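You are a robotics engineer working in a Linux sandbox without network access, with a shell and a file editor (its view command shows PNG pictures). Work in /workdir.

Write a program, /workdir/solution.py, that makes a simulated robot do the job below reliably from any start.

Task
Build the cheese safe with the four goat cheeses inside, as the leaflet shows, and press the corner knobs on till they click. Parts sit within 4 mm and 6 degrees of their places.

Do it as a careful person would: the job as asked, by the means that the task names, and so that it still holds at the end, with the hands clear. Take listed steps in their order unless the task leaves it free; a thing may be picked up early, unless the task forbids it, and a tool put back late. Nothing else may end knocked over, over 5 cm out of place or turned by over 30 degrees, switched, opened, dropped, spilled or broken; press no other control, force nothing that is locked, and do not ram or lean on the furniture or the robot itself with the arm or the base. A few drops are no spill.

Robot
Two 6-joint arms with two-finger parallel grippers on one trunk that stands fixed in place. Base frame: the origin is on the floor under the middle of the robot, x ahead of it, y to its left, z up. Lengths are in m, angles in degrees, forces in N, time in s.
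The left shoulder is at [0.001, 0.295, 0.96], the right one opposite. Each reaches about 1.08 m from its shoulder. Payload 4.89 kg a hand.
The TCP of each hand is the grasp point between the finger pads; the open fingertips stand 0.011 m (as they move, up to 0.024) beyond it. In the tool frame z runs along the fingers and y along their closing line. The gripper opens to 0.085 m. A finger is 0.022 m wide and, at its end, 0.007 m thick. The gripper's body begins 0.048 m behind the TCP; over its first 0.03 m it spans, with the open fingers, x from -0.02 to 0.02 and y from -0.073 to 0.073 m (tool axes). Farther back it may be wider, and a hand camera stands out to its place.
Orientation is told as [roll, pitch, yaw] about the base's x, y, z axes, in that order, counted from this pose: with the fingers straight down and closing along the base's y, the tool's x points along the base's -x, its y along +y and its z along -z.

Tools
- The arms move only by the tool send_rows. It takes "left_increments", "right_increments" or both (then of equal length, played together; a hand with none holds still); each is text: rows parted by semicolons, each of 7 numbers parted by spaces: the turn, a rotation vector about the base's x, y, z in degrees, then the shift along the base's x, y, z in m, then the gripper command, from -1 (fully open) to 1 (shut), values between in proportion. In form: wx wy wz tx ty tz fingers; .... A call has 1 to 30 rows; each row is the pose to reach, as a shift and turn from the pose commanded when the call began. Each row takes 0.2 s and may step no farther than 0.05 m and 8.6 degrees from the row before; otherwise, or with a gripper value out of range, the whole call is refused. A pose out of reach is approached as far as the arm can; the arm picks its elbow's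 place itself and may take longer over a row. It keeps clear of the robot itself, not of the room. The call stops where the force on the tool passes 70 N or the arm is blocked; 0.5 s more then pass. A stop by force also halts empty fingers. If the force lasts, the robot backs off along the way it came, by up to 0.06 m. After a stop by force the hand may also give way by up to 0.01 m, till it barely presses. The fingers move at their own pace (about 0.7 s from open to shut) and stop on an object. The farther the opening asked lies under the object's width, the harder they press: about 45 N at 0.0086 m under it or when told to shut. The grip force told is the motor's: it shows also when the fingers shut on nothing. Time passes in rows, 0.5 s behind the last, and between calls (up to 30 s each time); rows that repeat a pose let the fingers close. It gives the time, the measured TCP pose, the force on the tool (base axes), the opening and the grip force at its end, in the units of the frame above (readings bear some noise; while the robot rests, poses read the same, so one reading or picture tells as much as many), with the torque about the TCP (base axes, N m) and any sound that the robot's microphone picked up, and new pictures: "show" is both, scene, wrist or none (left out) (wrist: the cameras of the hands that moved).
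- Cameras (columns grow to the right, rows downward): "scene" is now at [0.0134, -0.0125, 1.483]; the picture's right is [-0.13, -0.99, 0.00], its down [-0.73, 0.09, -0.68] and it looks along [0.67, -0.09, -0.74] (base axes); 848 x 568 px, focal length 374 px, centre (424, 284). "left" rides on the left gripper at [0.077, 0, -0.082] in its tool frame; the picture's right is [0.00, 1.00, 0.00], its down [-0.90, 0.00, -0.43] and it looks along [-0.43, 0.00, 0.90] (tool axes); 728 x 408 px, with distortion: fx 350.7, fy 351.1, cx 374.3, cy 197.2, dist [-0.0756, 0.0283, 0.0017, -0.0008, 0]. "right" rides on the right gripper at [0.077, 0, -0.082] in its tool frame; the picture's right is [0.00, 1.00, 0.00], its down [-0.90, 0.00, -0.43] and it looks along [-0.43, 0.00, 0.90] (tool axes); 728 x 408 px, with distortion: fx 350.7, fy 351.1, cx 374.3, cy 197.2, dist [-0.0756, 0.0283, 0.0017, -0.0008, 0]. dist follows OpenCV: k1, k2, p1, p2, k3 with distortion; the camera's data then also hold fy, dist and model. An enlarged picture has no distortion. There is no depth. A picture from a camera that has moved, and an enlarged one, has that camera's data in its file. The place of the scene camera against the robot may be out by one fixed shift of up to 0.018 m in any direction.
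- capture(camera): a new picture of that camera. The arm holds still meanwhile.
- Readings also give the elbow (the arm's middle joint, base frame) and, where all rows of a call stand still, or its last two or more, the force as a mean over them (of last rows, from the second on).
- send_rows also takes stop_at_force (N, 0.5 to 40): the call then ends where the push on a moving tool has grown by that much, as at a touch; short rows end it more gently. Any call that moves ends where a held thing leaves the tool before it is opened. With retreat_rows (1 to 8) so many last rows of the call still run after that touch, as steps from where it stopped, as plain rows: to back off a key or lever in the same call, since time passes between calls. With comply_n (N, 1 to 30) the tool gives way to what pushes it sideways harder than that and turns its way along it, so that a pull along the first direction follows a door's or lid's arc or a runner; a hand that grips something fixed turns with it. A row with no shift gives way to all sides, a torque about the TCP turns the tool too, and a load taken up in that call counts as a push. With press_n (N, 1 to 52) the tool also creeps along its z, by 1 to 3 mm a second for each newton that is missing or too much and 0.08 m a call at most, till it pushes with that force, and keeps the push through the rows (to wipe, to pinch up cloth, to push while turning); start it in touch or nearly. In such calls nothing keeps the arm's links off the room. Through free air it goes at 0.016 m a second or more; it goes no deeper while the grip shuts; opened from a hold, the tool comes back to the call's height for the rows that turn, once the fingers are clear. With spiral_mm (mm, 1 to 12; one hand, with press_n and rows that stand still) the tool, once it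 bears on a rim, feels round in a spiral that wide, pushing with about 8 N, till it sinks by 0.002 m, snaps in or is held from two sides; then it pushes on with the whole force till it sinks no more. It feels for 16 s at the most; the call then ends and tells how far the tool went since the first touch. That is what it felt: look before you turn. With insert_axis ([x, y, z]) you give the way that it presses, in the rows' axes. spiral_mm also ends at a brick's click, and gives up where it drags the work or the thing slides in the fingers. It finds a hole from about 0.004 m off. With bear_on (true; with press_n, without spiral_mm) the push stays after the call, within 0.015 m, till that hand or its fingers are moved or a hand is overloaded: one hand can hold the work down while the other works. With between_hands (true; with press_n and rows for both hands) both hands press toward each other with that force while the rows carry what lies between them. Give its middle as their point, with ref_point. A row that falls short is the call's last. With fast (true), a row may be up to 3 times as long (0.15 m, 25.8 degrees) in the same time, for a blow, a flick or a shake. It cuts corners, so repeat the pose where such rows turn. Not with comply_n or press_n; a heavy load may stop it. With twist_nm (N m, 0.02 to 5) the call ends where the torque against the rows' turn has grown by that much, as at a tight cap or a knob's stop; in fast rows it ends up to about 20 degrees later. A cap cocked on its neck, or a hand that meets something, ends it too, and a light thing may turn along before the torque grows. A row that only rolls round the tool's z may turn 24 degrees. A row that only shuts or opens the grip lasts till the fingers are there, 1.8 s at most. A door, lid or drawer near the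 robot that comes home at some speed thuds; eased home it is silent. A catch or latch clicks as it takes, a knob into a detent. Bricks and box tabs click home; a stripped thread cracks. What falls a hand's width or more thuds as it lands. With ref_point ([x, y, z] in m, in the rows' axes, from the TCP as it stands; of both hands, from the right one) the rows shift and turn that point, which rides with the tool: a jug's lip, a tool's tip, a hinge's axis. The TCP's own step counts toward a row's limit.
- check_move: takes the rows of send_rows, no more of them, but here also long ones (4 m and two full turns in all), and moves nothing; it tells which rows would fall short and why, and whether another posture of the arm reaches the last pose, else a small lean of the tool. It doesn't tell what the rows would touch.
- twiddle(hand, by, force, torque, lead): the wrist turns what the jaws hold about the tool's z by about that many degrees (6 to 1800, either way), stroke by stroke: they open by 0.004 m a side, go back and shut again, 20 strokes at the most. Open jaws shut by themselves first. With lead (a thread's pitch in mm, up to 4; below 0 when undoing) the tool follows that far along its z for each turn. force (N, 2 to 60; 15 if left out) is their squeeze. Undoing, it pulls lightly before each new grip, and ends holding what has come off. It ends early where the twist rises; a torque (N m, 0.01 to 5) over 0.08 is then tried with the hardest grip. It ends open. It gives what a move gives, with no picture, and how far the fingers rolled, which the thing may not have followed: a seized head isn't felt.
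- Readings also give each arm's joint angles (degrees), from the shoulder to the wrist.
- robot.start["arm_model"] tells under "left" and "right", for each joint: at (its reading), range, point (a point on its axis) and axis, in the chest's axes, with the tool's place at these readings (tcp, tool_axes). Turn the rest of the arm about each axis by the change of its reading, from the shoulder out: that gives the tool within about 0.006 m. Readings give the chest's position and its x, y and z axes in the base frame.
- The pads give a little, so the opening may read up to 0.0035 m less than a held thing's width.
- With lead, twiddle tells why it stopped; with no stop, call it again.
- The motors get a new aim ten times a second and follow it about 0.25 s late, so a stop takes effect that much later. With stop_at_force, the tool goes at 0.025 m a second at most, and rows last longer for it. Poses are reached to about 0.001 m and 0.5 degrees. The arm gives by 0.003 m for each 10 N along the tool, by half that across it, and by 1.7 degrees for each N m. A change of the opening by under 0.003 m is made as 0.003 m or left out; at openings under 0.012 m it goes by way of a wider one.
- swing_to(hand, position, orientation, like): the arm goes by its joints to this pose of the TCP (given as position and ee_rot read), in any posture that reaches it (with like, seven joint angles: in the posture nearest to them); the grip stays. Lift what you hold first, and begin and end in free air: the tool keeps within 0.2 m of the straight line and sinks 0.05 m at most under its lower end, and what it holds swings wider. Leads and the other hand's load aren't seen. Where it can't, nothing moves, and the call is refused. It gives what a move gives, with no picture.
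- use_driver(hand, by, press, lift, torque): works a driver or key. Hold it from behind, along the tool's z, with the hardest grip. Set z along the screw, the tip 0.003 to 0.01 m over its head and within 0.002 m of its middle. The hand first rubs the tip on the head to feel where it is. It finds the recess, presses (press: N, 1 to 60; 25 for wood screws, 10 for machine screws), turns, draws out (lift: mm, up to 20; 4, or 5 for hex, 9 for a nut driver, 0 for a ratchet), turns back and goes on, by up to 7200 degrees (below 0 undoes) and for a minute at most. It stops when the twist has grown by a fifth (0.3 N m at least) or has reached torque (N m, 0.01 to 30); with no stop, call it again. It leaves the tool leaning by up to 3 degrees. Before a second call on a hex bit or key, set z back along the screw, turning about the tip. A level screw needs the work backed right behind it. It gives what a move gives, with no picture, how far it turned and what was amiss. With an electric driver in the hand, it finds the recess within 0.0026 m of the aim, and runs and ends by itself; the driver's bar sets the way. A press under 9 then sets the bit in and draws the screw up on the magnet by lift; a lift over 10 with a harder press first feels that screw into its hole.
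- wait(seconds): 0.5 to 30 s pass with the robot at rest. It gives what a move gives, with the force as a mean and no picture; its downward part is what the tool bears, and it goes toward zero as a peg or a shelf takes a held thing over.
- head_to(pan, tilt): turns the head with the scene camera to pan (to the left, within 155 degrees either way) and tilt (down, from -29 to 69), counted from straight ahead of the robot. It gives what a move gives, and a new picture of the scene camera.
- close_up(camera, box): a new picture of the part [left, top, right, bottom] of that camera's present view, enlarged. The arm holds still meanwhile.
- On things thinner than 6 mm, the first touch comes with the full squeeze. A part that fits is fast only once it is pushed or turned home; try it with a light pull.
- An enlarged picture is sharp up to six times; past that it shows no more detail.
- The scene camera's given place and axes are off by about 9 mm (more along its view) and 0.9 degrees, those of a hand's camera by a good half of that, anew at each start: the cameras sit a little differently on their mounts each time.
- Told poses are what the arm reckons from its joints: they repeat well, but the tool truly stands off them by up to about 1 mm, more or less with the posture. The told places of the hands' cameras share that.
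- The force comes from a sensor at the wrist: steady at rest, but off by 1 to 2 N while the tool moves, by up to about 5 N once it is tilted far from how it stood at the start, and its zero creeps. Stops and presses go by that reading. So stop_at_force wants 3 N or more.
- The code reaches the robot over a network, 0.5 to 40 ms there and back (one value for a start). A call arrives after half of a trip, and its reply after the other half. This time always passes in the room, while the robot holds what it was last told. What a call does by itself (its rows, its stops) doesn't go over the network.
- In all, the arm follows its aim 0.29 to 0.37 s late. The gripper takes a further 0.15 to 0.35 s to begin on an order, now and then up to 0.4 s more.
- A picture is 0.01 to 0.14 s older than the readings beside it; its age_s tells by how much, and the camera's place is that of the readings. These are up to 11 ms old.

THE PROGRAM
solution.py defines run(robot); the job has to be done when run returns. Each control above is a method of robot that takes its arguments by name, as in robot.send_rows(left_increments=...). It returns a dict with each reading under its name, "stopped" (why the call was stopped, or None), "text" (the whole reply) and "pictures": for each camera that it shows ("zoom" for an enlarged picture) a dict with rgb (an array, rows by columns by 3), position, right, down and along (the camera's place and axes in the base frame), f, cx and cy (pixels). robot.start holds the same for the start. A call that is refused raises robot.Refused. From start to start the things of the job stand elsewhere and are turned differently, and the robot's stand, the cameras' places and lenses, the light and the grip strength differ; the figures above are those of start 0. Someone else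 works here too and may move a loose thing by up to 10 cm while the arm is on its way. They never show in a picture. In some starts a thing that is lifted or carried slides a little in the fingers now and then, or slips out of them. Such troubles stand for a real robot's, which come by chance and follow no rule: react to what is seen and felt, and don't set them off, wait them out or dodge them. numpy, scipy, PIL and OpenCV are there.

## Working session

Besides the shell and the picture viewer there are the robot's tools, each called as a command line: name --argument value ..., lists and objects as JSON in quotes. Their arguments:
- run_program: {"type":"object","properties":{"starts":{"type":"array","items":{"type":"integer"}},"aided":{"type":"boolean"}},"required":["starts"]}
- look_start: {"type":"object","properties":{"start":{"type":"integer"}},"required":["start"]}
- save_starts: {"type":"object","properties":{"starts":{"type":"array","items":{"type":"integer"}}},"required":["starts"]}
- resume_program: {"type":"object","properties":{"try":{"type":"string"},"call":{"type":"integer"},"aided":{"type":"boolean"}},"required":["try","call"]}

Start 0 reads:
t: 0.0
left_position: [0.5592, 0.0373, 1.0574]
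left_ee_rot: [0.1, 0.0, 0.1]
left_ft_force: [0.0, 0.0, 0.0]
left_moment: [0.0, 0.0, 0.0]
left_gripper_width: 0.0851
left_gripper_force: 0.2
left_joint angles: [25.2, 17.6, 0.0, 82.0, 99.5, 90.1, 25.3]
left_elbow: [0.173, 0.359, 1.3651]
right_position: [0.4678, -0.5221, 1.0824]
right_ee_rot: [0.0, 0.0, 0.0]
right_ft_force: [0.0, 0.0, 0.0]
right_moment: [0.0, 0.0, 0.0]
right_gripper_width: 0.0851
right_gripper_force: 0.1
right_joint angles: [-32.6, -12.3, 0.0, 109.8, 97.5, 90.0, -32.6]
right_elbow: [-0.0118, -0.365, 1.375]
chest position: [0.0, -0.0, 0.9601]
chest axes: [[1.0, 0.0, 0.0], [0.0, 1.0, 0.0], [0.0, 0.0, 1.0]]
head pan, tilt: [-7.2, 47.4]
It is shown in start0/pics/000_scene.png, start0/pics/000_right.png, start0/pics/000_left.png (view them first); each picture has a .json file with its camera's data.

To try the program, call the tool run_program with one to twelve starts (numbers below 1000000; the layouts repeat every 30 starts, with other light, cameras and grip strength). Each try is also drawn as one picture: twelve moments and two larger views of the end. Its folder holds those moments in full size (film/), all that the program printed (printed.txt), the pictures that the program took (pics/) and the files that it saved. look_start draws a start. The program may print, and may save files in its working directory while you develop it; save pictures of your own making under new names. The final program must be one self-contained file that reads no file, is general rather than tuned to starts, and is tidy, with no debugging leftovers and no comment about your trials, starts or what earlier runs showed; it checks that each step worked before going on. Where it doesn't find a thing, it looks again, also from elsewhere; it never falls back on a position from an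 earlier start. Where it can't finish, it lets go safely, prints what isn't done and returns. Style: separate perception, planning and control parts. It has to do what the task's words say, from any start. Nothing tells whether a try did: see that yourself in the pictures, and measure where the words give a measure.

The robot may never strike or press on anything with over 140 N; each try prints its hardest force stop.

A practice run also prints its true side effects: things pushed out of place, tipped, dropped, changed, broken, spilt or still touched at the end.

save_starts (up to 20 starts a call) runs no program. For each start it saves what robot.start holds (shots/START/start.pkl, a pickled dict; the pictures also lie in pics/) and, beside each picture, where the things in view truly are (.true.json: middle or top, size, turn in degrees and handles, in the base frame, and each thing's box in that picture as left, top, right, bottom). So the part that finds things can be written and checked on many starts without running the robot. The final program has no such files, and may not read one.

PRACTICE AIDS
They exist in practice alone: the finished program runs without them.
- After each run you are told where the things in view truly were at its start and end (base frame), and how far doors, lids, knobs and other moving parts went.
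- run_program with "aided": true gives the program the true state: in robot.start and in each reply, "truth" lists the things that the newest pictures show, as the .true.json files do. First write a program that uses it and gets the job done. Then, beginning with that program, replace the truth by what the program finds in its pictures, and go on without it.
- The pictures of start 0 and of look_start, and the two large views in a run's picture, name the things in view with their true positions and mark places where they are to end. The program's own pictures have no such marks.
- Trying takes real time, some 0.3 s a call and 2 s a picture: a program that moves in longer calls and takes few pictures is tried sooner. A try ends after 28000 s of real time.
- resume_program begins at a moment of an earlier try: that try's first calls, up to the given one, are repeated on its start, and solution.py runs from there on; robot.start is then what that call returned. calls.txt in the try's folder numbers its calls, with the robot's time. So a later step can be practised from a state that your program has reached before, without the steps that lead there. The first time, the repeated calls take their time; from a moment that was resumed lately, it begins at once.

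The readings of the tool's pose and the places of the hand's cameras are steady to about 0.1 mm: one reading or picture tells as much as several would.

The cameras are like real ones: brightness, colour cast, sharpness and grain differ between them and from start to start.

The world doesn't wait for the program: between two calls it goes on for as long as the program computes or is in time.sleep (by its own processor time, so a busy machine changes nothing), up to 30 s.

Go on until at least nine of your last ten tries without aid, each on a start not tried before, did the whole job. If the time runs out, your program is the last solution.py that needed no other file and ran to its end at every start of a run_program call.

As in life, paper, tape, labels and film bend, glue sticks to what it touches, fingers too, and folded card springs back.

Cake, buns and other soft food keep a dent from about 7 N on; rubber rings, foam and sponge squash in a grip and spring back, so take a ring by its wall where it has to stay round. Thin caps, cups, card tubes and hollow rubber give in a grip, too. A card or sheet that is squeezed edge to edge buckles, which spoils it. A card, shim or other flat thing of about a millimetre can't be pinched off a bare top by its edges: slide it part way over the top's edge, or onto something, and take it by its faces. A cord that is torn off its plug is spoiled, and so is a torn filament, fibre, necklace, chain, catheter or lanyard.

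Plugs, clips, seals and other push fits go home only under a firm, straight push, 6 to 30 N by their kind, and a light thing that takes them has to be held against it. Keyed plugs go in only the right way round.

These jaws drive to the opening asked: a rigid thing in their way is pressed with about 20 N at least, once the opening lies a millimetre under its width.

```bash
cd /workdir; ls -laR . | head -60; nproc; free -g; python3 -V; pip list 2>/dev/null | head -60
```

```text
.:
total 16
drwxr-xr-x  4 agent agent 4096 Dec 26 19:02 .
drwxr-xr-x 22 root  root  4096 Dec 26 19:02 ..
drwxr-xr-x  2 agent agent 4096 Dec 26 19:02 pics
drwxr-xr-x  3 agent agent 4096 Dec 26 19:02 start0

./pics:
total 8
drwxr-xr-x 2 agent agent 4096 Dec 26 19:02 .
drwxr-xr-x 4 agent agent 4096 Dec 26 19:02 ..

./start0:
total 12
drwxr-xr-x 3 agent agent 4096 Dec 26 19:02 .
drwxr-xr-x 4 agent agent 4096 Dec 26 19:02 ..
drwxr-xr-x 2 agent agent 4096 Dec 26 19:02 pics

./start0/pics:
total 1652
drwxr-xr-x 2 agent agent   4096 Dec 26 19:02 .
drwxr-xr-x 3 agent agent   4096 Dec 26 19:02 ..
-rw-r--r-- 1 agent agent    275 Jan  1  1970 000_left.json
-rw-r--r-- 1 agent agent 462139 Jan  1  1970 000_left.png
-rw-r--r-- 1 agent agent    276 Jan  1  1970 000_right.json
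-rw-r--r-- 1 agent agent 456904 Jan  1  1970 000_right.png
-rw-r--r-- 1 agent agent    196 Jan  1  1970 000_scene.json
-rw-r--r-- 1 agent agent 749141 Jan  1  1970 000_scene.png
2
               total        used        free      shared  buff/cache   available
Mem:               3           0           3           0           0           3
Swap:              0           0           0
Python 3.13.15
```

View /workdir/start0/pics/000_scene.png

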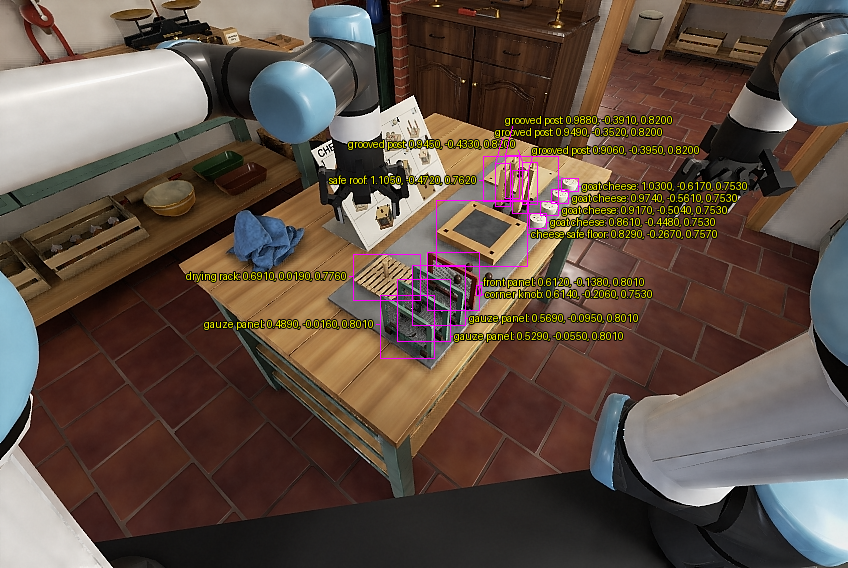

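View /workdir/start0/pics/000_left.png

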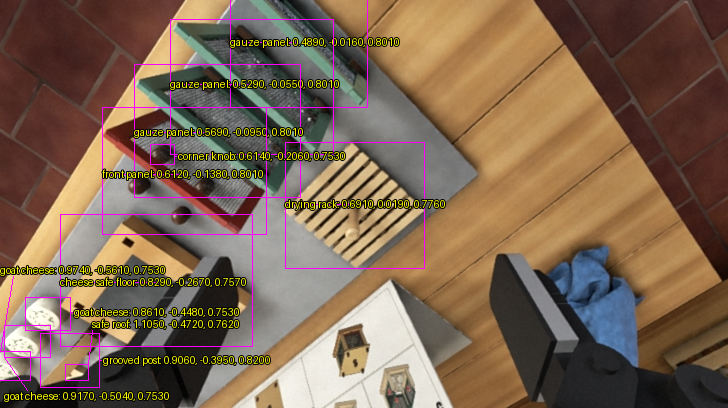

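View /workdir/start0/pics/000_right.png

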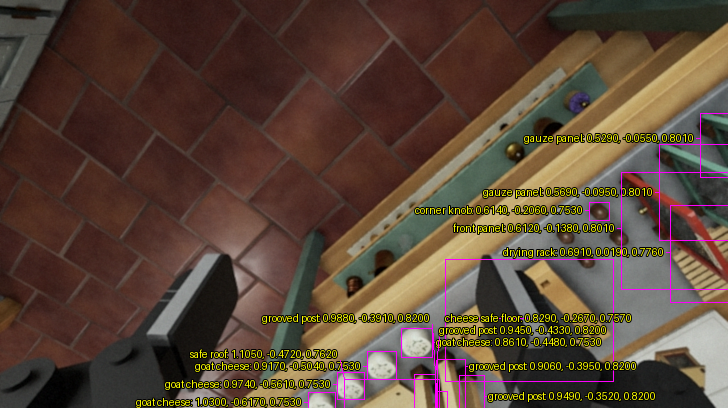

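save_starts --starts '[0,1,2,3,4,5,6,7,8,9,10,11,12,13,14,15,16,17,18,19]'

```text
shots/0: start.pkl, pics/000_scene.true.json, pics/000_right.true.json, pics/000_left.true.json
shots/1: start.pkl, pics/000_scene.true.json, pics/000_right.true.json, pics/000_left.true.json
shots/2: start.pkl, pics/000_scene.true.json, pics/000_right.true.json, pics/000_left.true.json
shots/3: start.pkl, pics/000_scene.true.json, pics/000_right.true.json, pics/000_left.true.json
shots/4: start.pkl, pics/000_scene.true.json, pics/000_right.true.json, pics/000_left.true.json
shots/5: start.pkl, pics/000_scene.true.json, pics/000_right.true.json, pics/000_left.true.json
shots/6: start.pkl, pics/000_scene.true.json, pics/000_right.true.json, pics/000_left.true.json
shots/7: start.pkl, pics/000_scene.true.json, pics/000_right.true.json, pics/000_left.true.json
shots/8: start.pkl, pics/000_scene.true.json, pics/000_right.true.json, pics/000_left.true.json
shots/9: start.pkl, pics/000_scene.true.json, pics/000_right.true.json, pics/000_left.true.json
shots/10: start.pkl, pics/000_scene.true.json, pics/000_right.true.json, pics/000_left.true.json
shots/11: start.pkl, pics/000_scene.true.json, pics/000_right.true.json, pics/000_left.true.json
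shots/12: start.pkl, pics/000_scene.true.json, pics/000_right.true.json, pics/000_left.true.json
shots/13: start.pkl, pics/000_scene.true.json, pics/000_right.true.json, pics/000_left.true.json
shots/14: start.pkl, pics/000_scene.true.json, pics/000_right.true.json, pics/000_left.true.json
shots/15: start.pkl, pics/000_scene.true.json, pics/000_right.true.json, pics/000_left.true.json
shots/16: start.pkl, pics/000_scene.true.json, pics/000_right.true.json, pics/000_left.true.json
shots/17: start.pkl, pics/000_scene.true.json, pics/000_right.true.json, pics/000_left.true.json
shots/18: start.pkl, pics/000_scene.true.json, pics/000_right.true.json, pics/000_left.true.json
shots/19: start.pkl, pics/000_scene.true.json, pics/000_right.true.json, pics/000_left.true.json
```

```bash
cd /workdir; cat start0/pics/*.json; python3 -c "
import numpy, scipy, cv2, PIL; print(numpy.__version__, scipy.__version__, cv2.__version__, PIL.__version__)"; python3 -c "import matplotlib; print(matplotlib.__version__)"; which gcc g++ cc
```

```text
{"position": [0.4834, 0.0367, 1.1394], "right": [-0.0002, 1.0, 0.0014], "down": [0.9036, -0.0004, 0.4284], "along": [0.4284, 0.0014, -0.9036], "f": 350.7, "cx": 374.3, "cy": 197.2, "fy": 351.1, "dist": [-0.0756, 0.0283, 0.0017, -0.0008, 0], "model": "radial", "age_s": 0.087}{"position": [0.3896, -0.5218, 1.1637], "right": [0.0012, 1.0, -0.0003], "down": [0.9031, -0.001, 0.4295], "along": [0.4295, -0.0008, -0.9031], "f": 350.7, "cx": 374.3, "cy": 197.2, "fy": 351.1, "dist": [-0.0756, 0.0283, 0.0017, -0.0008, 0], "model": "radial", "age_s": 0.094}{"position": [0.0134, -0.0125, 1.483], "right": [-0.1256, -0.9921, 0.0], "down": [-0.7301, 0.0924, -0.677], "along": [0.6717, -0.085, -0.736], "f": 373.5, "cx": 424.0, "cy": 284.0, "age_s": 0.094}2.3.5 1.16.1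 4.12.0 12.3.0Traceback (most recent call last):
  File "<string>", line 1, in <module>
    import matplotlib; print(matplotlib.__version__)
    ^^^^^^^^^^^^^^^^^
ModuleNotFoundError: No module named 'matplotlib'
which: no gcc in (/usr/local/sbin:/usr/local/bin:/usr/sbin:/usr/bin:/sbin:/bin)
which: no g++ in (/usr/local/sbin:/usr/local/bin:/usr/sbin:/usr/bin:/sbin:/bin)
which: no cc in (/usr/local/sbin:/usr/local/bin:/usr/sbin:/usr/bin:/sbin:/bin)
```

save_starts --starts '[20,21,22,23,24,25,26,27,28,29]'

```text
shots/20: start.pkl, pics/000_scene.true.json, pics/000_right.true.json, pics/000_left.true.json
shots/21: start.pkl, pics/000_scene.true.json, pics/000_right.true.json, pics/000_left.true.json
shots/22: start.pkl, pics/000_scene.true.json, pics/000_right.true.json, pics/000_left.true.json
shots/23: start.pkl, pics/000_scene.true.json, pics/000_right.true.json, pics/000_left.true.json
shots/24: start.pkl, pics/000_scene.true.json, pics/000_right.true.json, pics/000_left.true.json
shots/25: start.pkl, pics/000_scene.true.json, pics/000_right.true.json, pics/000_left.true.json
shots/26: start.pkl, pics/000_scene.true.json, pics/000_right.true.json, pics/000_left.true.json
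shots/27: start.pkl, pics/000_scene.true.json, pics/000_right.true.json, pics/000_left.true.json
shots/28: start.pkl, pics/000_scene.true.json, pics/000_right.true.json, pics/000_left.true.json
shots/29: start.pkl, pics/000_scene.true.json, pics/000_right.true.json, pics/000_left.true.json
```

```bash
cd /workdir; ls -R shots/0; cat shots/0/pics/000_scene.true.json; python3 -c "
import pickle
s=pickle.load(open('shots/0/start.pkl','rb'))
for k,v in s.items():
    if k=='pictures':
        for c,p in v.items(): print(c,{kk:(vv if kk!='rgb' else vv.shape) for kk,vv in p.items()})
    else: print(k,':',v)
"
```

```text
shots/0:
pics
start.pkl

shots/0/pics:
000_left.json
000_left.png
000_left.true.json
000_right.json
000_right.png
000_right.true.json
000_scene.json
000_scene.png
000_scene.true.json
{"time_s": 0.0, "things": [{"name": "cheese safe floor", "centre": [0.829, -0.267, 0.757], "size": [0.19, 0.19, 0.03], "yaw": -45.0, "tilt": 0, "foot_top_z": [0.742, 0.772], "box": [436, 200, 527, 266]}, {"name": "drying rack", "centre": [0.691, 0.019, 0.776], "size": [0.124, 0.124, 0.069], "yaw": -45.0, "tilt": 0, "foot_top_z": [0.742, 0.811], "box": [353, 254, 420, 300]}, {"name": "goat cheese", "centre": [0.861, -0.448, 0.753], "size": [0.05, 0.05, 0.022], "yaw": -45.0, "tilt": 0, "foot_top_z": [0.742, 0.764], "box": [529, 213, 546, 228]}, {"name": "goat cheese", "centre": [0.917, -0.504, 0.753], "size": [0.05, 0.05, 0.022], "yaw": -45.0, "tilt": 0, "foot_top_z": [0.742, 0.764], "box": [540, 201, 558, 215]}, {"name": "goat cheese", "centre": [0.974, -0.561, 0.753], "size": [0.05, 0.05, 0.022], "yaw": -45.0, "tilt": 0, "foot_top_z": [0.742, 0.764], "box": [551, 189, 568, 203]}, {"name": "goat cheese", "centre": [1.03, -0.617, 0.753], "size": [0.05, 0.05, 0.022], "yaw": -45.0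, "tilt": 0, "foot_top_z": [0.742, 0.764], "box": [561, 178, 578, 191]}, {"name": "grooved post", "centre": [0.906, -0.395, 0.82], "size": [0.02, 0.02, 0.157], "yaw": -45.0, "tilt": 0, "foot_top_z": [0.742, 0.899], "box": [512, 170, 528, 213]}, {"name": "grooved post", "centre": [0.945, -0.433, 0.82], "size": [0.02, 0.02, 0.157], "yaw": -45.0, "tilt": 0, "foot_top_z": [0.742, 0.899], "box": [522, 162, 537, 204]}, {"name": "grooved post", "centre": [0.949, -0.352, 0.82], "size": [0.02, 0.02, 0.157], "yaw": -45.0, "tilt": 0, "foot_top_z": [0.742, 0.899], "box": [495, 163, 510, 206]}, {"name": "grooved post", "centre": [0.988, -0.391, 0.82], "size": [0.02, 0.02, 0.157], "yaw": -45.0, "tilt": 0, "foot_top_z": [0.742, 0.899], "box": [505, 155, 519, 198]}, {"name": "gauze panel", "centre": [0.489, -0.016, 0.801], "size": [0.139, 0.007, 0.117], "yaw": 45.0, "tilt": 0, "foot_top_z": [0.742, 0.859], "box": [380, 295, 434, 358]}, {"name": "gauze panel", "centre": [0.529, -0.055, 0.801], "size": [0.139, 0.007, 0.117], "yaw": 45.0, "tilt": 0, "foot_top_z": [0.742, 0.859], "box": [397, 279, 450, 341]}, {"name": "gauze panel", "centre": [0.569, -0.095, 0.801], "size": [0.139, 0.007, 0.117], "yaw": 45.0, "tilt": 0, "foot_top_z": [0.742, 0.859], "box": [412, 265, 465, 325]}, {"name": "front panel", "centre": [0.612, -0.138, 0.801], "size": [0.139, 0.017, 0.117], "yaw": 45.0, "tilt": 0, "foot_top_z": [0.742, 0.859], "box": [427, 252, 479, 310]}, {"name": "safe roof", "centre": [1.105, -0.472, 0.762], "size": [0.19, 0.19, 0.04], "yaw": -45.0, "tilt": 0, "foot_top_z": [0.742, 0.782], "box": [483, 156, 558, 201]}, {"name": "corner knob", "centre": [0.614, -0.206, 0.753], "size": [0.02, 0.02, 0.023], "yaw": -45.0, "tilt": 0, "foot_top_z": [0.742, 0.765], "box": [476, 285, 481, 295]}]}stopped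 : None
text : t: 0.0
left_position: [0.5592, 0.0373, 1.0574]
left_ee_rot: [0.1, 0.0, 0.1]
left_ft_force: [0.0, 0.0, 0.0]
left_moment: [0.0, 0.0, 0.0]
left_gripper_width: 0.0851
left_gripper_force: 0.2
left_joint angles: [25.2, 17.6, 0.0, 82.0, 99.5, 90.1, 25.3]
left_elbow: [0.173, 0.359, 1.3651]
right_position: [0.4678, -0.5221, 1.0824]
right_ee_rot: [0.0, 0.0, 0.0]
right_ft_force: [0.0, 0.0, 0.0]
right_moment: [0.0, 0.0, 0.0]
right_gripper_width: 0.0851
right_gripper_force: 0.1
right_joint angles: [-32.6, -12.3, 0.0, 109.8, 97.5, 90.0, -32.6]
right_elbow: [-0.0118, -0.365, 1.375]
chest position: [0.0, -0.0, 0.9601]
chest axes: [[1.0, 0.0, 0.0], [0.0, 1.0, 0.0], [0.0, 0.0, 1.0]]
head pan, tilt: [-7.2, 47.4]
t : 0.0
left_position : [0.5592, 0.0373, 1.0574]
left_ee_rot : [0.1, 0.0, 0.1]
left_ft_force : [0.0, 0.0, 0.0]
left_moment : [0.0, 0.0, 0.0]
left_gripper_width : 0.0851
left_gripper_force : 0.2
left_joint angles : [25.2, 17.6, 0.0, 82.0, 99.5, 90.1, 25.3]
left_elbow : [0.173, 0.359, 1.3651]
right_position : [0.4678, -0.5221, 1.0824]
right_ee_rot : [0.0, 0.0, 0.0]
right_ft_force : [0.0, 0.0, 0.0]
right_moment : [0.0, 0.0, 0.0]
right_gripper_width : 0.0851
right_gripper_force : 0.1
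right_joint angles : [-32.6, -12.3, 0.0, 109.8, 97.5, 90.0, -32.6]
right_elbow : [-0.0118, -0.365, 1.375]
chest position : [0.0, -0.0, 0.9601]
chest axes : [[1.0, 0.0, 0.0], [0.0, 1.0, 0.0], [0.0, 0.0, 1.0]]
head pan, tilt : [-7.2, 47.4]
scene {'position': array([ 0.0134, -0.0125,  1.483 ]), 'right': array([-0.1256, -0.9921,  0.    ]), 'down': array([-0.7301,  0.0924, -0.677 ]), 'along': array([ 0.6717, -0.085 , -0.736 ]), 'f': 373.5, 'cx': 424.0, 'cy': 284.0, 'age_s': 0.094, 'rgb': (568, 848, 3)}
right {'position': array([ 0.3896, -0.5218,  1.1637]), 'right': array([ 1.2e-03,  1.0e+00, -3.0e-04]), 'down': array([ 0.9031, -0.001 ,  0.4295]), 'along': array([ 4.295e-01, -8.000e-04, -9.031e-01]), 'f': 350.7, 'cx': 374.3, 'cy': 197.2, 'fy': 351.1, 'dist': array([-0.0756,  0.0283,  0.0017, -0.0008,  0.    ]), 'model': 'radial', 'age_s': 0.094, 'rgb': (408, 728, 3)}
left {'position': array([0.4834, 0.0367, 1.1394]), 'right': array([-2.0e-04,  1.0e+00,  1.4e-03]), 'down': array([ 9.036e-01, -4.000e-04,  4.284e-01]), 'along': array([ 0.4284,  0.0014, -0.9036]), 'f': 350.7, 'cx': 374.3, 'cy': 197.2, 'fy': 351.1, 'dist': array([-0.0756,  0.0283,  0.0017, -0.0008,  0.    ]), 'model': 'radial', 'age_s': 0.087, 'rgb': (408, 728, 3)}
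arm_model : {'left': {'at': [25.21, 17.59, 0.0, 82.02, 99.55, 90.06, 25.28], 'range': [[-170.0, 170.0], [-95.0, 112.0], [0.0, 0.0], [2.0, 164.0], [-66.0, 273.0], [-170.0, 170.0], [-175.0, 175.0]], 'point': [[0.06, 0.42, 0.0], [0.0012, 0.2951, 0.0], [0.0012, 0.2951, 0.0], [0.1732, 0.359, 0.4051], [0.5229, 0.1943, 0.3397], [0.4688, 0.0794, 0.3397], [0.5593, 0.037, 0.2396]], 'axis': [[0.0, 0.0, -1.0], [0.4259, 0.9048, 0.0], [0.0, 0.0, 0.0], [0.4259, 0.9048, 0.0], [-0.4259, -0.9048, 0.0], [0.9048, -0.4259, -0.0012], [0.0006, -0.0015, 1.0]], 'slides': [False, False, False, False, False, False, False], 'tcp': [0.5592, 0.0372, 0.0975], 'tool_axes': [[-1.0, -0.0012, 0.0006], [-0.0012, 1.0, 0.0015], [-0.0006, 0.0015, -1.0]]}, 'right': {'at': [-32.64, -12.3, 0.0, 109.77, 97.51, 89.99, -32.63], 'range': [[-170.0, 170.0], [-95.0, 112.0], [0.0, 0.0], [2.0, 164.0], [-66.0, 273.0], [-170.0, 170.0], [-175.0, 175.0]], 'point': [[0.06, -0.42, 0.0], [0.1344, -0.3038, 0.0], [0.1344, -0.3038, 0.0], [-0.0125, -0.3653, 0.4152], [0.3148, -0.5749, 0.3643], [0.3833, -0.468, 0.3643], [0.4676, -0.5219, 0.2644]], 'axis': [[0.0, 0.0, 1.0], [0.5393, 0.8421, 0.0], [0.0, 0.0, 0.0], [0.5393, 0.8421, 0.0], [-0.5393, -0.8421, 0.0], [-0.8421, 0.5393, -0.0008], [0.0007, -0.0003, -1.0]], 'slides': [False, False, False, False, False, False, False], 'tcp': [0.4677, -0.522, 0.1223], 'tool_axes': [[-1.0, 0.0001, -0.0007], [0.0001, 1.0, -0.0003], [0.0007, -0.0003, -1.0]]}}
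```

```bash
cd /workdir; mkdir -p dev view; cat > dev/summ.py <<'E'
import json,pickle,numpy as np
for s in range(30):
    th={}
    for c in ['scene','left','right']:
        for t in json.load(open(f'shots/{s}/pics/000_{c}.true.json'))['things']:
            th[(t['name'],tuple(t['centre']))]=t
    st=pickle.load(open(f'shots/{s}/start.pkl','rb'))
    fl=[t for t in th.values() if t['name']=='cheese safe floor'][0]
    a=np.radians(fl['yaw']);R=np.array([[np.cos(a),np.sin(a)],[-np.sin(a),np.cos(a)]])
    print('==',s,fl['centre'],fl['yaw'],fl['size'],fl['foot_top_z'],'L',st['left_position'],'R',st['right_position'],st['head pan, tilt'],st['chest position'])
    for t in sorted(th.values(),key=lambda t:t['name']):
        if t is fl: continue
        p=R@(np.array(t['centre'][:2])-fl['centre'][:2])
        print('    ',t['name'],np.round(p,3),round(t['centre'][2]-fl['foot_top_z'][0],3),t['size'],round(t['yaw']-fl['yaw'],1), {k:v for k,v in t.items() if k not in('name','centre','size','yaw','tilt','foot_top_z','box')} or '')
E
python3 dev/summ.py > dev/summ.txt; grep == dev/summ.txt; head -90 dev/summ.txt
```

```text
== 0 [0.829, -0.267, 0.757] -45.0 [0.19, 0.19, 0.03] [0.742, 0.772] L [0.5592, 0.0373, 1.0574] R [0.4678, -0.5221, 1.0824] [-7.2, 47.4] [0.0, -0.0, 0.9601]
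== 1 [0.805, -0.263, 0.757] -44.0 [0.19, 0.19, 0.03] [0.742, 0.772] L [0.5606, -0.0138, 1.0828] R [0.5563, -0.507, 1.0915] [-12.0, 47.2] [-0.0, 0.0, 0.9601]
== 2 [0.819, -0.288, 0.757] -45.0 [0.19, 0.19, 0.03] [0.742, 0.772] L [0.6456, 0.0341, 0.9996] R [0.4444, -0.4583, 1.0218] [-13.3, 46.8] [0.0002, -0.0001, 0.96]
== 3 [0.808, -0.26, 0.757] -44.0 [0.19, 0.19, 0.03] [0.742, 0.772] L [0.4732, 0.0272, 1.1004] R [0.4411, -0.4516, 1.0352] [-1.9, 40.4] [-0.0001, -0.0, 0.9601]
== 4 [0.831, -0.281, 0.757] -45.0 [0.19, 0.19, 0.03] [0.742, 0.772] L [0.5567, 0.066, 1.0469] R [0.57, -0.5154, 1.0427] [-15.1, 46.7] [-0.0, 0.0002, 0.96]
== 5 [0.812, -0.265, 0.757] -44.0 [0.19, 0.19, 0.03] [0.742, 0.772] L [0.5584, 0.0477, 1.0908] R [0.5486, -0.4723, 1.0541] [-7.0, 47.5] [0.0, 0.0, 0.96]
== 6 [0.814, -0.261, 0.757] -46.0 [0.19, 0.19, 0.03] [0.742, 0.772] L [0.5609, -0.0208, 1.0507] R [0.553, -0.466, 1.0435] [-14.1, 46.5] [0.0001, 0.0, 0.9601]
== 7 [0.805, -0.268, 0.757] -44.0 [0.19, 0.19, 0.03] [0.742, 0.772] L [0.5581, 0.0556, 1.0642] R [0.4497, -0.4894, 1.0154] [-13.2, 46.8] [-0.0, -0.0001, 0.9601]
== 8 [0.817, -0.27, 0.757] -46.0 [0.19, 0.19, 0.03] [0.742, 0.772] L [0.5607, -0.0064, 1.0306] R [0.5715, -0.5206, 1.0104] [-13.3, 46.7] [0.0001, 0.0001, 0.9602]
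== 9 [0.823, -0.269, 0.757] -46.0 [0.19, 0.19, 0.03] [0.742, 0.772] L [0.6089, 0.0128, 0.9913] R [0.5012, -0.4095, 1.0928] [-13.9, 46.8] [-0.0002, 0.0001, 0.9598]
== 10 [0.825, -0.266, 0.757] -45.0 [0.19, 0.19, 0.03] [0.742, 0.772] L [0.4742, 0.0021, 1.1001] R [0.5263, -0.4284, 0.9994] [-7.3, 47.7] [-0.0001, 0.0, 0.96]
== 11 [0.803, -0.259, 0.757] -44.0 [0.19, 0.19, 0.03] [0.742, 0.772] L [0.5603, 0.0123, 1.0717] R [0.556, -0.4746, 0.9964] [-12.0, 47.0] [-0.0002, -0.0001, 0.9602]
== 12 [0.816, -0.263, 0.757] -45.0 [0.19, 0.19, 0.03] [0.742, 0.772] L [0.4737, 0.0147, 1.0992] R [0.4577, -0.4083, 1.0688] [-8.5, 47.8] [-0.0, 0.0001, 0.9601]
== 13 [0.816, -0.279, 0.757] -45.0 [0.19, 0.19, 0.03] [0.742, 0.772] L [0.5604, 0.003, 1.096] R [0.5834, -0.5418, 1.0837] [-12.4, 46.7] [0.0001, -0.0, 0.96]
== 14 [0.816, -0.284, 0.757] -45.0 [0.19, 0.19, 0.03] [0.742, 0.772] L [0.5605, -0.0036, 1.0147] R [0.5214, -0.5609, 0.9974] [-13.8, 46.5] [0.0001, -0.0001, 0.9601]
== 15 [0.816, -0.26, 0.757] -45.0 [0.19, 0.19, 0.03] [0.742, 0.772] L [0.5603, -0.0175, 1.0679] R [0.4938, -0.4158, 1.0686] [-14.5, 47.1] [0.0, -0.0001, 0.96]
== 16 [0.826, -0.294, 0.757] -45.0 [0.19, 0.19, 0.03] [0.742, 0.772] L [0.6297, 0.0112, 0.9989] R [0.5459, -0.5833, 1.0394] [-8.6, 47.4] [-0.0001, -0.0001, 0.96]
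== 17 [0.814, -0.274, 0.757] -44.0 [0.19, 0.19, 0.03] [0.742, 0.772] L [0.5605, -0.0258, 1.0193] R [0.5373, -0.5304, 1.0605] [-14.0, 46.3] [0.0, -0.0, 0.9602]
== 18 [0.818, -0.286, 0.757] -45.0 [0.19, 0.19, 0.03] [0.742, 0.772] L [0.5572, 0.0571, 1.0279] R [0.4522, -0.49, 1.0066] [-13.5, 46.9] [-0.0, 0.0001, 0.96]
== 19 [0.814, -0.27, 0.757] -45.0 [0.19, 0.19, 0.03] [0.742, 0.772] L [0.5569, 0.0646, 1.0682] R [0.5088, -0.573, 1.0356] [-11.1, 47.6] [0.0002, 0.0, 0.9601]
== 20 [0.807, -0.272, 0.757] -44.0 [0.19, 0.19, 0.03] [0.742, 0.772] L [0.5573, 0.0583, 1.0292] R [0.4856, -0.4335, 1.0777] [-15.4, 47.0] [0.0, -0.0, 0.96]
== 21 [0.792, -0.261, 0.757] -45.0 [0.19, 0.19, 0.03] [0.742, 0.772] L [0.6057, 0.048, 0.9999] R [0.564, -0.4957, 1.0023] [-9.0, 47.7] [-0.0001, 0.0001, 0.9602]
== 22 [0.829, -0.267, 0.757] -45.0 [0.19, 0.19, 0.03] [0.742, 0.772] L [0.6042, 0.0811, 1.0619] R [0.529, -0.4105, 1.056] [-14.8, 46.9] [-0.0001, -0.0, 0.96]
== 23 [0.811, -0.279, 0.757] -45.0 [0.19, 0.19, 0.03] [0.742, 0.772] L [0.5612, -0.0121, 1.0628] R [0.4436, -0.4725, 1.0624] [-11.8, 47.2] [-0.0002, -0.0, 0.9601]
== 24 [0.812, -0.271, 0.757] -46.0 [0.19, 0.19, 0.03] [0.742, 0.772] L [0.5599, -0.0057, 1.0403] R [0.4722, -0.5486, 1.0446] [-11.0, 46.9] [0.0002, 0.0002, 0.9599]
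== 25 [0.829, -0.267, 0.757] -45.0 [0.19, 0.19, 0.03] [0.742, 0.772] L [0.6437, 0.0623, 0.9974] R [0.5815, -0.5174, 1.063] [-8.4, 47.2] [-0.0001, 0.0001, 0.96]
== 26 [0.799, -0.253, 0.757] -46.0 [0.19, 0.19, 0.03] [0.742, 0.772] L [0.6088, 0.0557, 1.0178] R [0.6137, -0.478, 1.0809] [-7.2, 47.8] [0.0001, -0.0, 0.9602]
== 27 [0.806, -0.26, 0.757] -44.0 [0.19, 0.19, 0.03] [0.742, 0.772] L [0.6135, -0.0155, 0.9987] R [0.5128, -0.5516, 1.0291] [-6.6, 48.6] [0.0001, -0.0003, 0.9599]
== 28 [0.815, -0.26, 0.757] -44.0 [0.19, 0.19, 0.03] [0.742, 0.772] L [0.4736, 0.0088, 1.0997] R [0.4288, -0.4789, 1.002] [-10.1, 47.0] [-0.0001, 0.0, 0.9601]
== 29 [0.829, -0.287, 0.757] -46.0 [0.19, 0.19, 0.03] [0.742, 0.772] L [0.5591, -0.039, 1.025] R [0.5449, -0.5836, 1.0831] [-13.0, 46.6] [0.0, 0.0002, 0.96]
== 0 [0.829, -0.267, 0.757] -45.0 [0.19, 0.19, 0.03] [0.742, 0.772] L [0.5592, 0.0373, 1.0574] R [0.4678, -0.5221, 1.0824] [-7.2, 47.4] [0.0, -0.0, 0.9601]
     corner knob [-0.195 -0.109] 0.011 [0.02, 0.02, 0.023] 0.0 
     drying rack [-0.3    0.105] 0.034 [0.124, 0.124, 0.069] 0.0 
     front panel [-0.245 -0.062] 0.059 [0.139, 0.017, 0.117] 90.0 
     gauze panel [-0.418 -0.063] 0.059 [0.139, 0.007, 0.117] 90.0 
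     gauze panel [-0.362 -0.062] 0.059 [0.139, 0.007, 0.117] 90.0 
     gauze panel [-0.305 -0.062] 0.059 [0.139, 0.007, 0.117] 90.0 
     goat cheese [ 0.151 -0.105] 0.011 [0.05, 0.05, 0.022] 0.0 
     goat cheese [ 0.23  -0.105] 0.011 [0.05, 0.05, 0.022] 0.0 
     goat cheese [ 0.31  -0.105] 0.011 [0.05, 0.05, 0.022] 0.0 
     goat cheese [ 0.39  -0.105] 0.011 [0.05, 0.05, 0.022] 0.0 
     grooved post [ 0.145 -0.036] 0.078 [0.02, 0.02, 0.157] 0.0 
     grooved post [ 0.199 -0.035] 0.078 [0.02, 0.02, 0.157] 0.0 
     grooved post [0.145 0.025] 0.078 [0.02, 0.02, 0.157] 0.0 
     grooved post [0.2   0.025] 0.078 [0.02, 0.02, 0.157] 0.0 
     safe roof [0.34 0.05] 0.02 [0.19, 0.19, 0.04] 0.0 
== 1 [0.805, -0.263, 0.757] -44.0 [0.19, 0.19, 0.03] [0.742, 0.772] L [0.5606, -0.0138, 1.0828] R [0.5563, -0.507, 1.0915] [-12.0, 47.2] [-0.0, 0.0, 0.9601]
     corner knob [-0.195 -0.108] 0.011 [0.02, 0.02, 0.023] 0.0 
     drying rack [-0.3    0.105] 0.034 [0.124, 0.124, 0.069] 0.0 
     front panel [-0.244 -0.062] 0.059 [0.139, 0.017, 0.117] 90.0 
     gauze panel [-0.418 -0.063] 0.059 [0.139, 0.007, 0.117] 90.0 
     gauze panel [-0.361 -0.062] 0.059 [0.139, 0.007, 0.117] 90.0 
     gauze panel [-0.306 -0.062] 0.059 [0.139, 0.007, 0.117] 90.0 
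     goat cheese [ 0.151 -0.104] 0.011 [0.05, 0.05, 0.022] 0.0 
     goat cheese [ 0.23  -0.104] 0.011 [0.05, 0.05, 0.022] 0.0 
     goat cheese [ 0.311 -0.104] 0.011 [0.05, 0.05, 0.022] 0.0 
     goat cheese [ 0.391 -0.104] 0.011 [0.05, 0.05, 0.022] 0.0 
     grooved post [ 0.146 -0.034] 0.078 [0.02, 0.02, 0.157] 0.0 
     grooved post [ 0.2   -0.035] 0.078 [0.02, 0.02, 0.157] 0.0 
     grooved post [0.145 0.026] 0.078 [0.02, 0.02, 0.157] 0.0 
     grooved post [0.201 0.025] 0.078 [0.02, 0.02, 0.157] 0.0 
     safe roof [0.34  0.051] 0.02 [0.19, 0.19, 0.04] 0.0 
== 2 [0.819, -0.288, 0.757] -45.0 [0.19, 0.19, 0.03] [0.742, 0.772] L [0.6456, 0.0341, 0.9996] R [0.4444, -0.4583, 1.0218] [-13.3, 46.8] [0.0002, -0.0001, 0.96]
     corner knob [-0.196 -0.107] 0.011 [0.02, 0.02, 0.023] 0.0 
     drying rack [-0.3    0.107] 0.034 [0.124, 0.124, 0.069] 0.0 
     front panel [-0.245 -0.06 ] 0.059 [0.139, 0.017, 0.117] 90.0 
     gauze panel [-0.418 -0.059] 0.059 [0.139, 0.007, 0.117] 90.0 
     gauze panel [-0.363 -0.059] 0.059 [0.139, 0.007, 0.117] 90.0 
     gauze panel [-0.307 -0.059] 0.059 [0.139, 0.007, 0.117] 90.0 
     goat cheese [ 0.149 -0.105] 0.011 [0.05, 0.05, 0.022] 0.0 
     goat cheese [ 0.229 -0.106] 0.011 [0.05, 0.05, 0.022] 0.0 
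     goat cheese [ 0.309 -0.107] 0.011 [0.05, 0.05, 0.022] 0.0 
     goat cheese [ 0.389 -0.107] 0.011 [0.05, 0.05, 0.022] 0.0 
     grooved post [ 0.144 -0.035] 0.078 [0.02, 0.02, 0.157] 0.0 
     grooved post [ 0.2   -0.036] 0.078 [0.02, 0.02, 0.157] 0.0 
     grooved post [0.145 0.025] 0.078 [0.02, 0.02, 0.157] 0.0 
     grooved post [0.199 0.024] 0.078 [0.02, 0.02, 0.157] 0.0 
     safe roof [0.341 0.048] 0.02 [0.19, 0.19, 0.04] 0.0 
== 3 [0.808, -0.26, 0.757] -44.0 [0.19, 0.19, 0.03] [0.742, 0.772] L [0.4732, 0.0272, 1.1004] R [0.4411, -0.4516, 1.0352] [-1.9, 40.4] [-0.0001, -0.0, 0.9601]
     corner knob [-0.196 -0.107] 0.011 [0.02, 0.02, 0.023] 0.0 
     drying rack [-0.299  0.107] 0.034 [0.124, 0.124, 0.069] 0.0 
     front panel [-0.246 -0.061] 0.059 [0.139, 0.017, 0.117] 90.0 
     gauze panel [-0.418 -0.059] 0.059 [0.139, 0.007, 0.117] 90.0 
     gauze panel [-0.362 -0.059] 0.059 [0.139, 0.007, 0.117] 90.0 
     gauze panel [-0.306 -0.06 ] 0.059 [0.139, 0.007, 0.117] 90.0 
     goat cheese [ 0.149 -0.106] 0.011 [0.05, 0.05, 0.022] 0.0 
     goat cheese [ 0.229 -0.107] 0.011 [0.05, 0.05, 0.022] 0.0 
     goat cheese [ 0.309 -0.107] 0.011 [0.05, 0.05, 0.022] 0.0 
     goat cheese [ 0.39  -0.107] 0.011 [0.05, 0.05, 0.022] 0.0 
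     grooved post [ 0.144 -0.036] 0.078 [0.02, 0.02, 0.157] 0.0 
     grooved post [ 0.2   -0.036] 0.078 [0.02, 0.02, 0.157] 0.0 
     grooved post [0.145 0.024] 0.078 [0.02, 0.02, 0.157] 0.0 
     grooved post [0.201 0.024] 0.078 [0.02, 0.02, 0.157] 0.0 
     safe roof [0.34  0.048] 0.02 [0.19, 0.19, 0.04] 0.0 
== 4 [0.831, -0.281, 0.757] -45.0 [0.19, 0.19, 0.03] [0.742, 0.772] L [0.5567, 0.066, 1.0469] R [0.57, -0.5154, 1.0427] [-15.1, 46.7] [-0.0, 0.0002, 0.96]
     corner knob [-0.196 -0.108] 0.011 [0.02, 0.02, 0.023] 0.0 
     drying rack [-0.3    0.105] 0.034 [0.124, 0.124, 0.069] 0.0 
     front panel [-0.245 -0.062] 0.059 [0.139, 0.017, 0.117] 90.0 
     gauze panel [-0.419 -0.062] 0.059 [0.139, 0.007, 0.117] 90.0 
     gauze panel [-0.362 -0.062] 0.059 [0.139, 0.007, 0.117] 90.0 
     gauze panel [-0.307 -0.062] 0.059 [0.139, 0.007, 0.117] 90.0 
     goat cheese [ 0.15  -0.105] 0.011 [0.05, 0.05, 0.022] 0.0 
     goat cheese [ 0.23  -0.105] 0.011 [0.05, 0.05, 0.022] 0.0 
     goat cheese [ 0.31  -0.105] 0.011 [0.05, 0.05, 0.022] 0.0 
     goat cheese [ 0.39  -0.105] 0.011 [0.05, 0.05, 0.022] 0.0 
     grooved post [ 0.145 -0.035] 0.078 [0.02, 0.02, 0.157] 0.0 
     grooved post [ 0.2   -0.035] 0.078 [0.02, 0.02, 0.157] 0.0 
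     grooved post [0.145 0.025] 0.078 [0.02, 0.02, 0.157] 0.0 
     grooved post [0.199 0.025] 0.078 [0.02, 0.02, 0.157] 0.0 
     safe roof [0.34 0.05] 0.02 [0.19, 0.19, 0.04] 0.0 
== 5 [0.812, -0.265, 0.757] -44.0 [0.19, 0.19, 0.03] [0.742, 0.772] L [0.5584, 0.0477, 1.0908] R [0.5486, -0.4723, 1.0541] [-7.0, 47.5] [0.0, 0.0, 0.96]
     corner knob [-0.196 -0.107] 0.011 [0.02, 0.02, 0.023] 0.0 
     drying rack [-0.299  0.107] 0.034 [0.124, 0.124, 0.069] 0.0 
     front panel [-0.245 -0.06 ] 0.059 [0.139, 0.017, 0.117] 90.0 
     gauze panel [-0.418 -0.06 ] 0.059 [0.139, 0.007, 0.117] 90.0 
     gauze panel [-0.362 -0.06 ] 0.059 [0.139, 0.007, 0.117] 90.0 
     gauze panel [-0.306 -0.06 ] 0.059 [0.139, 0.007, 0.117] 90.0 
     goat cheese [ 0.15  -0.105] 0.011 [0.05, 0.05, 0.022] 0.0 
     goat cheese [ 0.23  -0.106] 0.011 [0.05, 0.05, 0.022] 0.0 
     goat cheese [ 0.31  -0.107] 0.011 [0.05, 0.05, 0.022] 0.0 
```

```bash
cd /workdir; python3 -c "
from PIL import Image
for k in range(2):
    W=Image.new('RGB',(424*4,284*4))
    for i in range(15):
        W.paste(Image.open(f'shots/{k*15+i}/pics/000_scene.png').resize((424,284)),(424*(i%4),284*(i//4)))
    W.save(f'view/all{k}.png')
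"
```

```text
(no output)
```

View /workdir/view/all0.png

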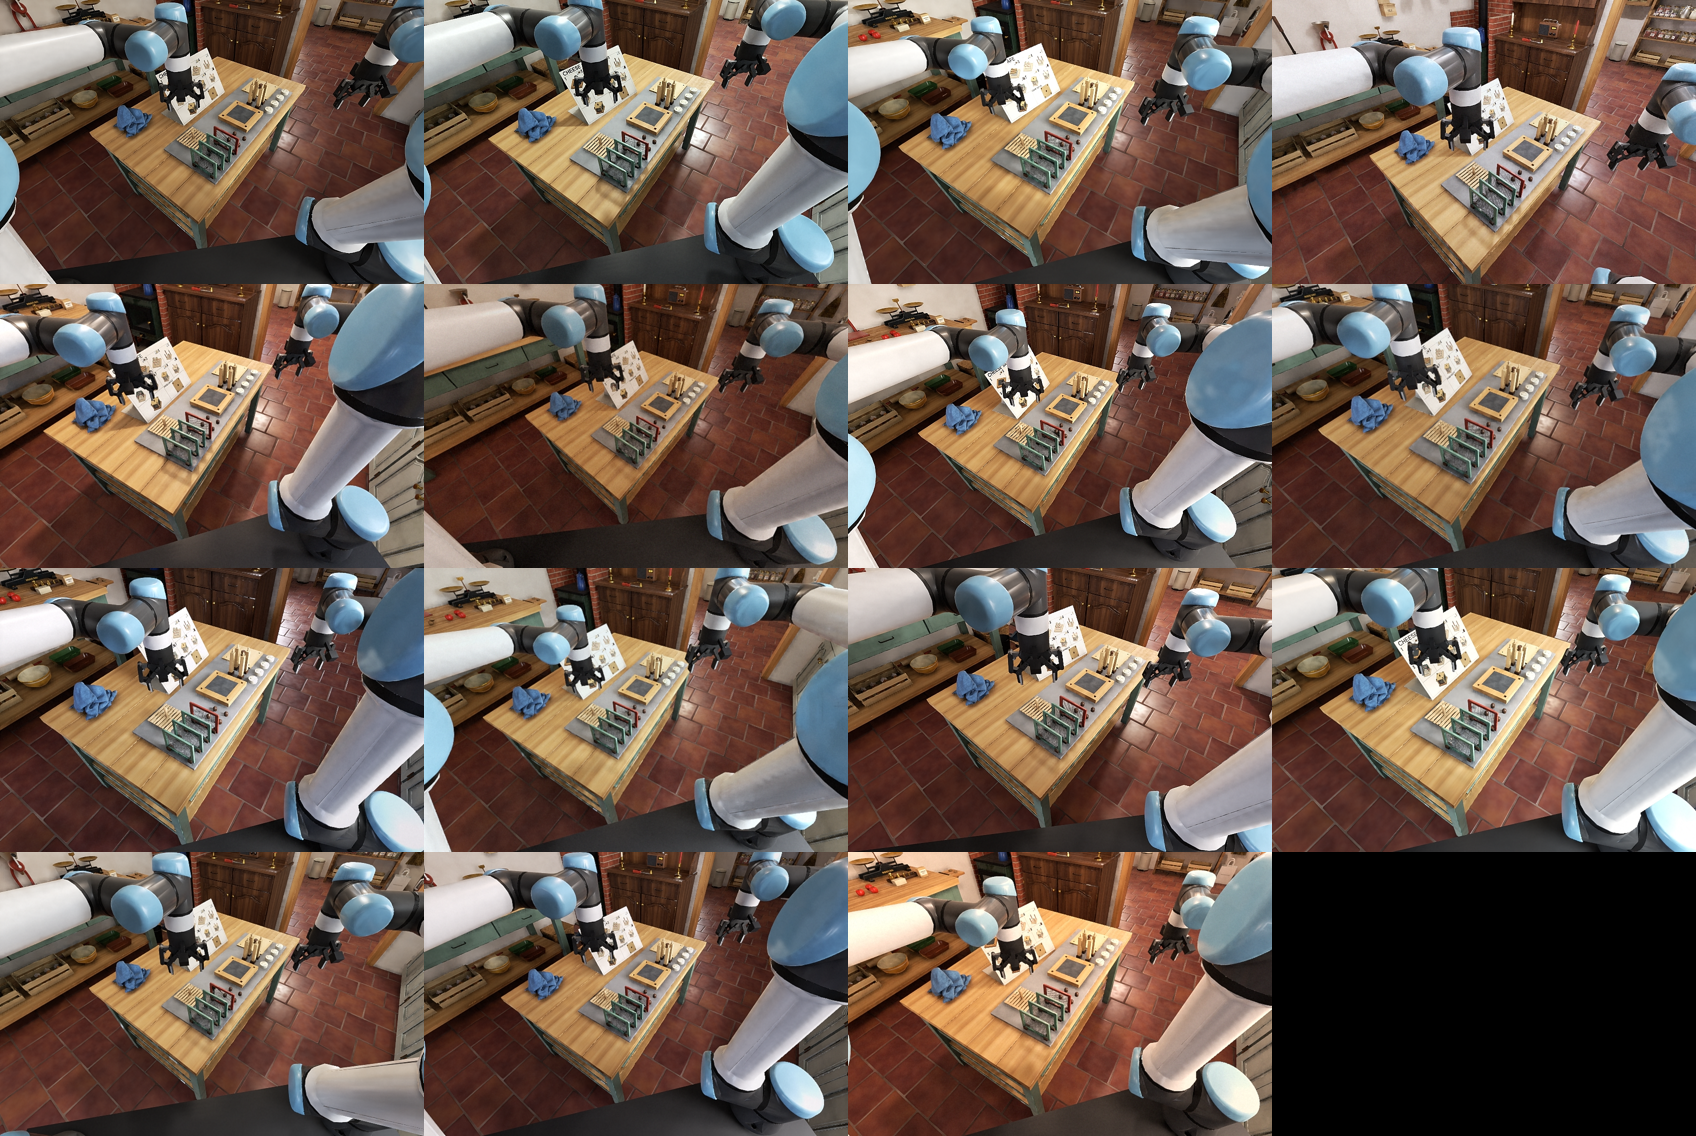

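```bash
cd /workdir; cat > dev/base.py <<'E'
import numpy as np, cv2, json, pickle, time
from scipy.spatial.transform import Rotation as Rot
from PIL import Image
R0=np.diag([-1.,1.,-1.])
def rpy2R(e): return Rot.from_euler('xyz',e,degrees=True).as_matrix()@R0
def R2rpy(R): return Rot.from_matrix(R@R0).as_euler('xyz',degrees=True)
class Rig:
    def __init__(s,robot):
        s.r=robot; s.last=robot.start; s.g={'left':-1,'right':-1}; s.n=0
        for h in s.g:
            w=s.last[h+'_gripper_width']; s.g[h]=-1 if w>0.08 else 1
    def pos(s,h): return np.array(s.last[h+'_position'],float)
    def R(s,h): return rpy2R(s.last[h+'_ee_rot'])
    def move(s,h,p,e=None,g=None,step=0.04,rstep=8,hold=1,**kw):
        p0=s.pos(h);Ra=s.R(h); Rb=Ra if e is None else rpy2R(e)
        if g is not None: s.g[h]=g
        d=np.array(p)-p0; w=Rot.from_matrix(Rb@Ra.T).as_rotvec(degrees=True)
        n=int(max(1,np.ceil(np.linalg.norm(d)/step),np.ceil(np.linalg.norm(w)/rstep)))
        if n+hold>30:
            s.move(h,p0+d/2,R2rpy(Rot.from_rotvec(w/2,degrees=True).as_matrix()@Ra),step=step,rstep=rstep,hold=0,**kw)
            return s.move(h,p,e,step=step,rstep=rstep,hold=hold,**kw)
        fr=[(i+1)/n for i in range(n)]+[1]*hold
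        rows=';'.join(' '.join('%.5f'%x for x in [*(w*f),*(d*f),s.g[h]]) for f in fr)
        s.last=s.r.send_rows(**{h+'_increments':rows},**kw)
        print('move',h,np.round(p,4),e,'->',s.pos(h),s.last[h+'_ee_rot'],'F',s.last[h+'_ft_force'],'w',s.last[h+'_gripper_width'],s.last['stopped'])
        return s.last
    def save(s,name,pic):
        pickle.dump(pic,open(name+'.pkl','wb')); Image.fromarray(pic['rgb']).save(name+'.png')
    def cap(s,cam,name):
        r=s.r.capture(camera=cam); s.save(name,r['pictures'][cam]); return r
    def zoom(s,cam,box,name):
        r=s.r.close_up(camera=cam,box=box); s.save(name,r['pictures']['zoom']); return r
E
cat > dev/e1.py <<'E'
def run(robot):
    g=Rig(robot)
    print(robot.start['truth'])
    O=np.array([0.829,-0.267,0.742]); a=np.radians(-45)
    U=np.array([np.cos(a),np.sin(a),0]);V=np.array([-np.sin(a),np.cos(a),0]);Z=np.array([0,0,1.])
    W=lambda u,v,z:O+u*U+v*V+z*Z
    g.move('left',[0.45,0.35,1.1])
    r=g.cap('scene','a_scene'); print(r['text']); print(r['truth'])
    g.zoom('scene',[295,85,465,255],'a_leaf')
    g.zoom('scene',[420,130,600,280],'a_right')
    g.zoom('scene',[330,230,520,380],'a_left')
    g.move('right',W(-0.08,0.02,0.32),[0,-35,45])
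    g.cap('right','b_leaf')
    g.zoom('right',[150,0,600,300],'b_leafz')
    g.move('right',W(0,0.03,0.2),[0,0,45])
    r=g.cap('right','c_floor'); print(r['truth'])
    g.move('right',W(0.17,0.03,0.24),[0,0,45])
    r=g.cap('right','c_posts')
    g.move('right',W(0.33,0.03,0.2),[0,0,45])
    r=g.cap('right','c_roof')
    g.move('right',W(-0.2,-0.03,0.22),[0,0,45])
    r=g.cap('right','c_knobs'); print(r['truth'])
    g.move('right',W(-0.33,-0.03,0.22),[0,0,45])
    r=g.cap('right','c_panels')
E
cat dev/base.py dev/e1.py > solution.py
```

```text
(no output)
```

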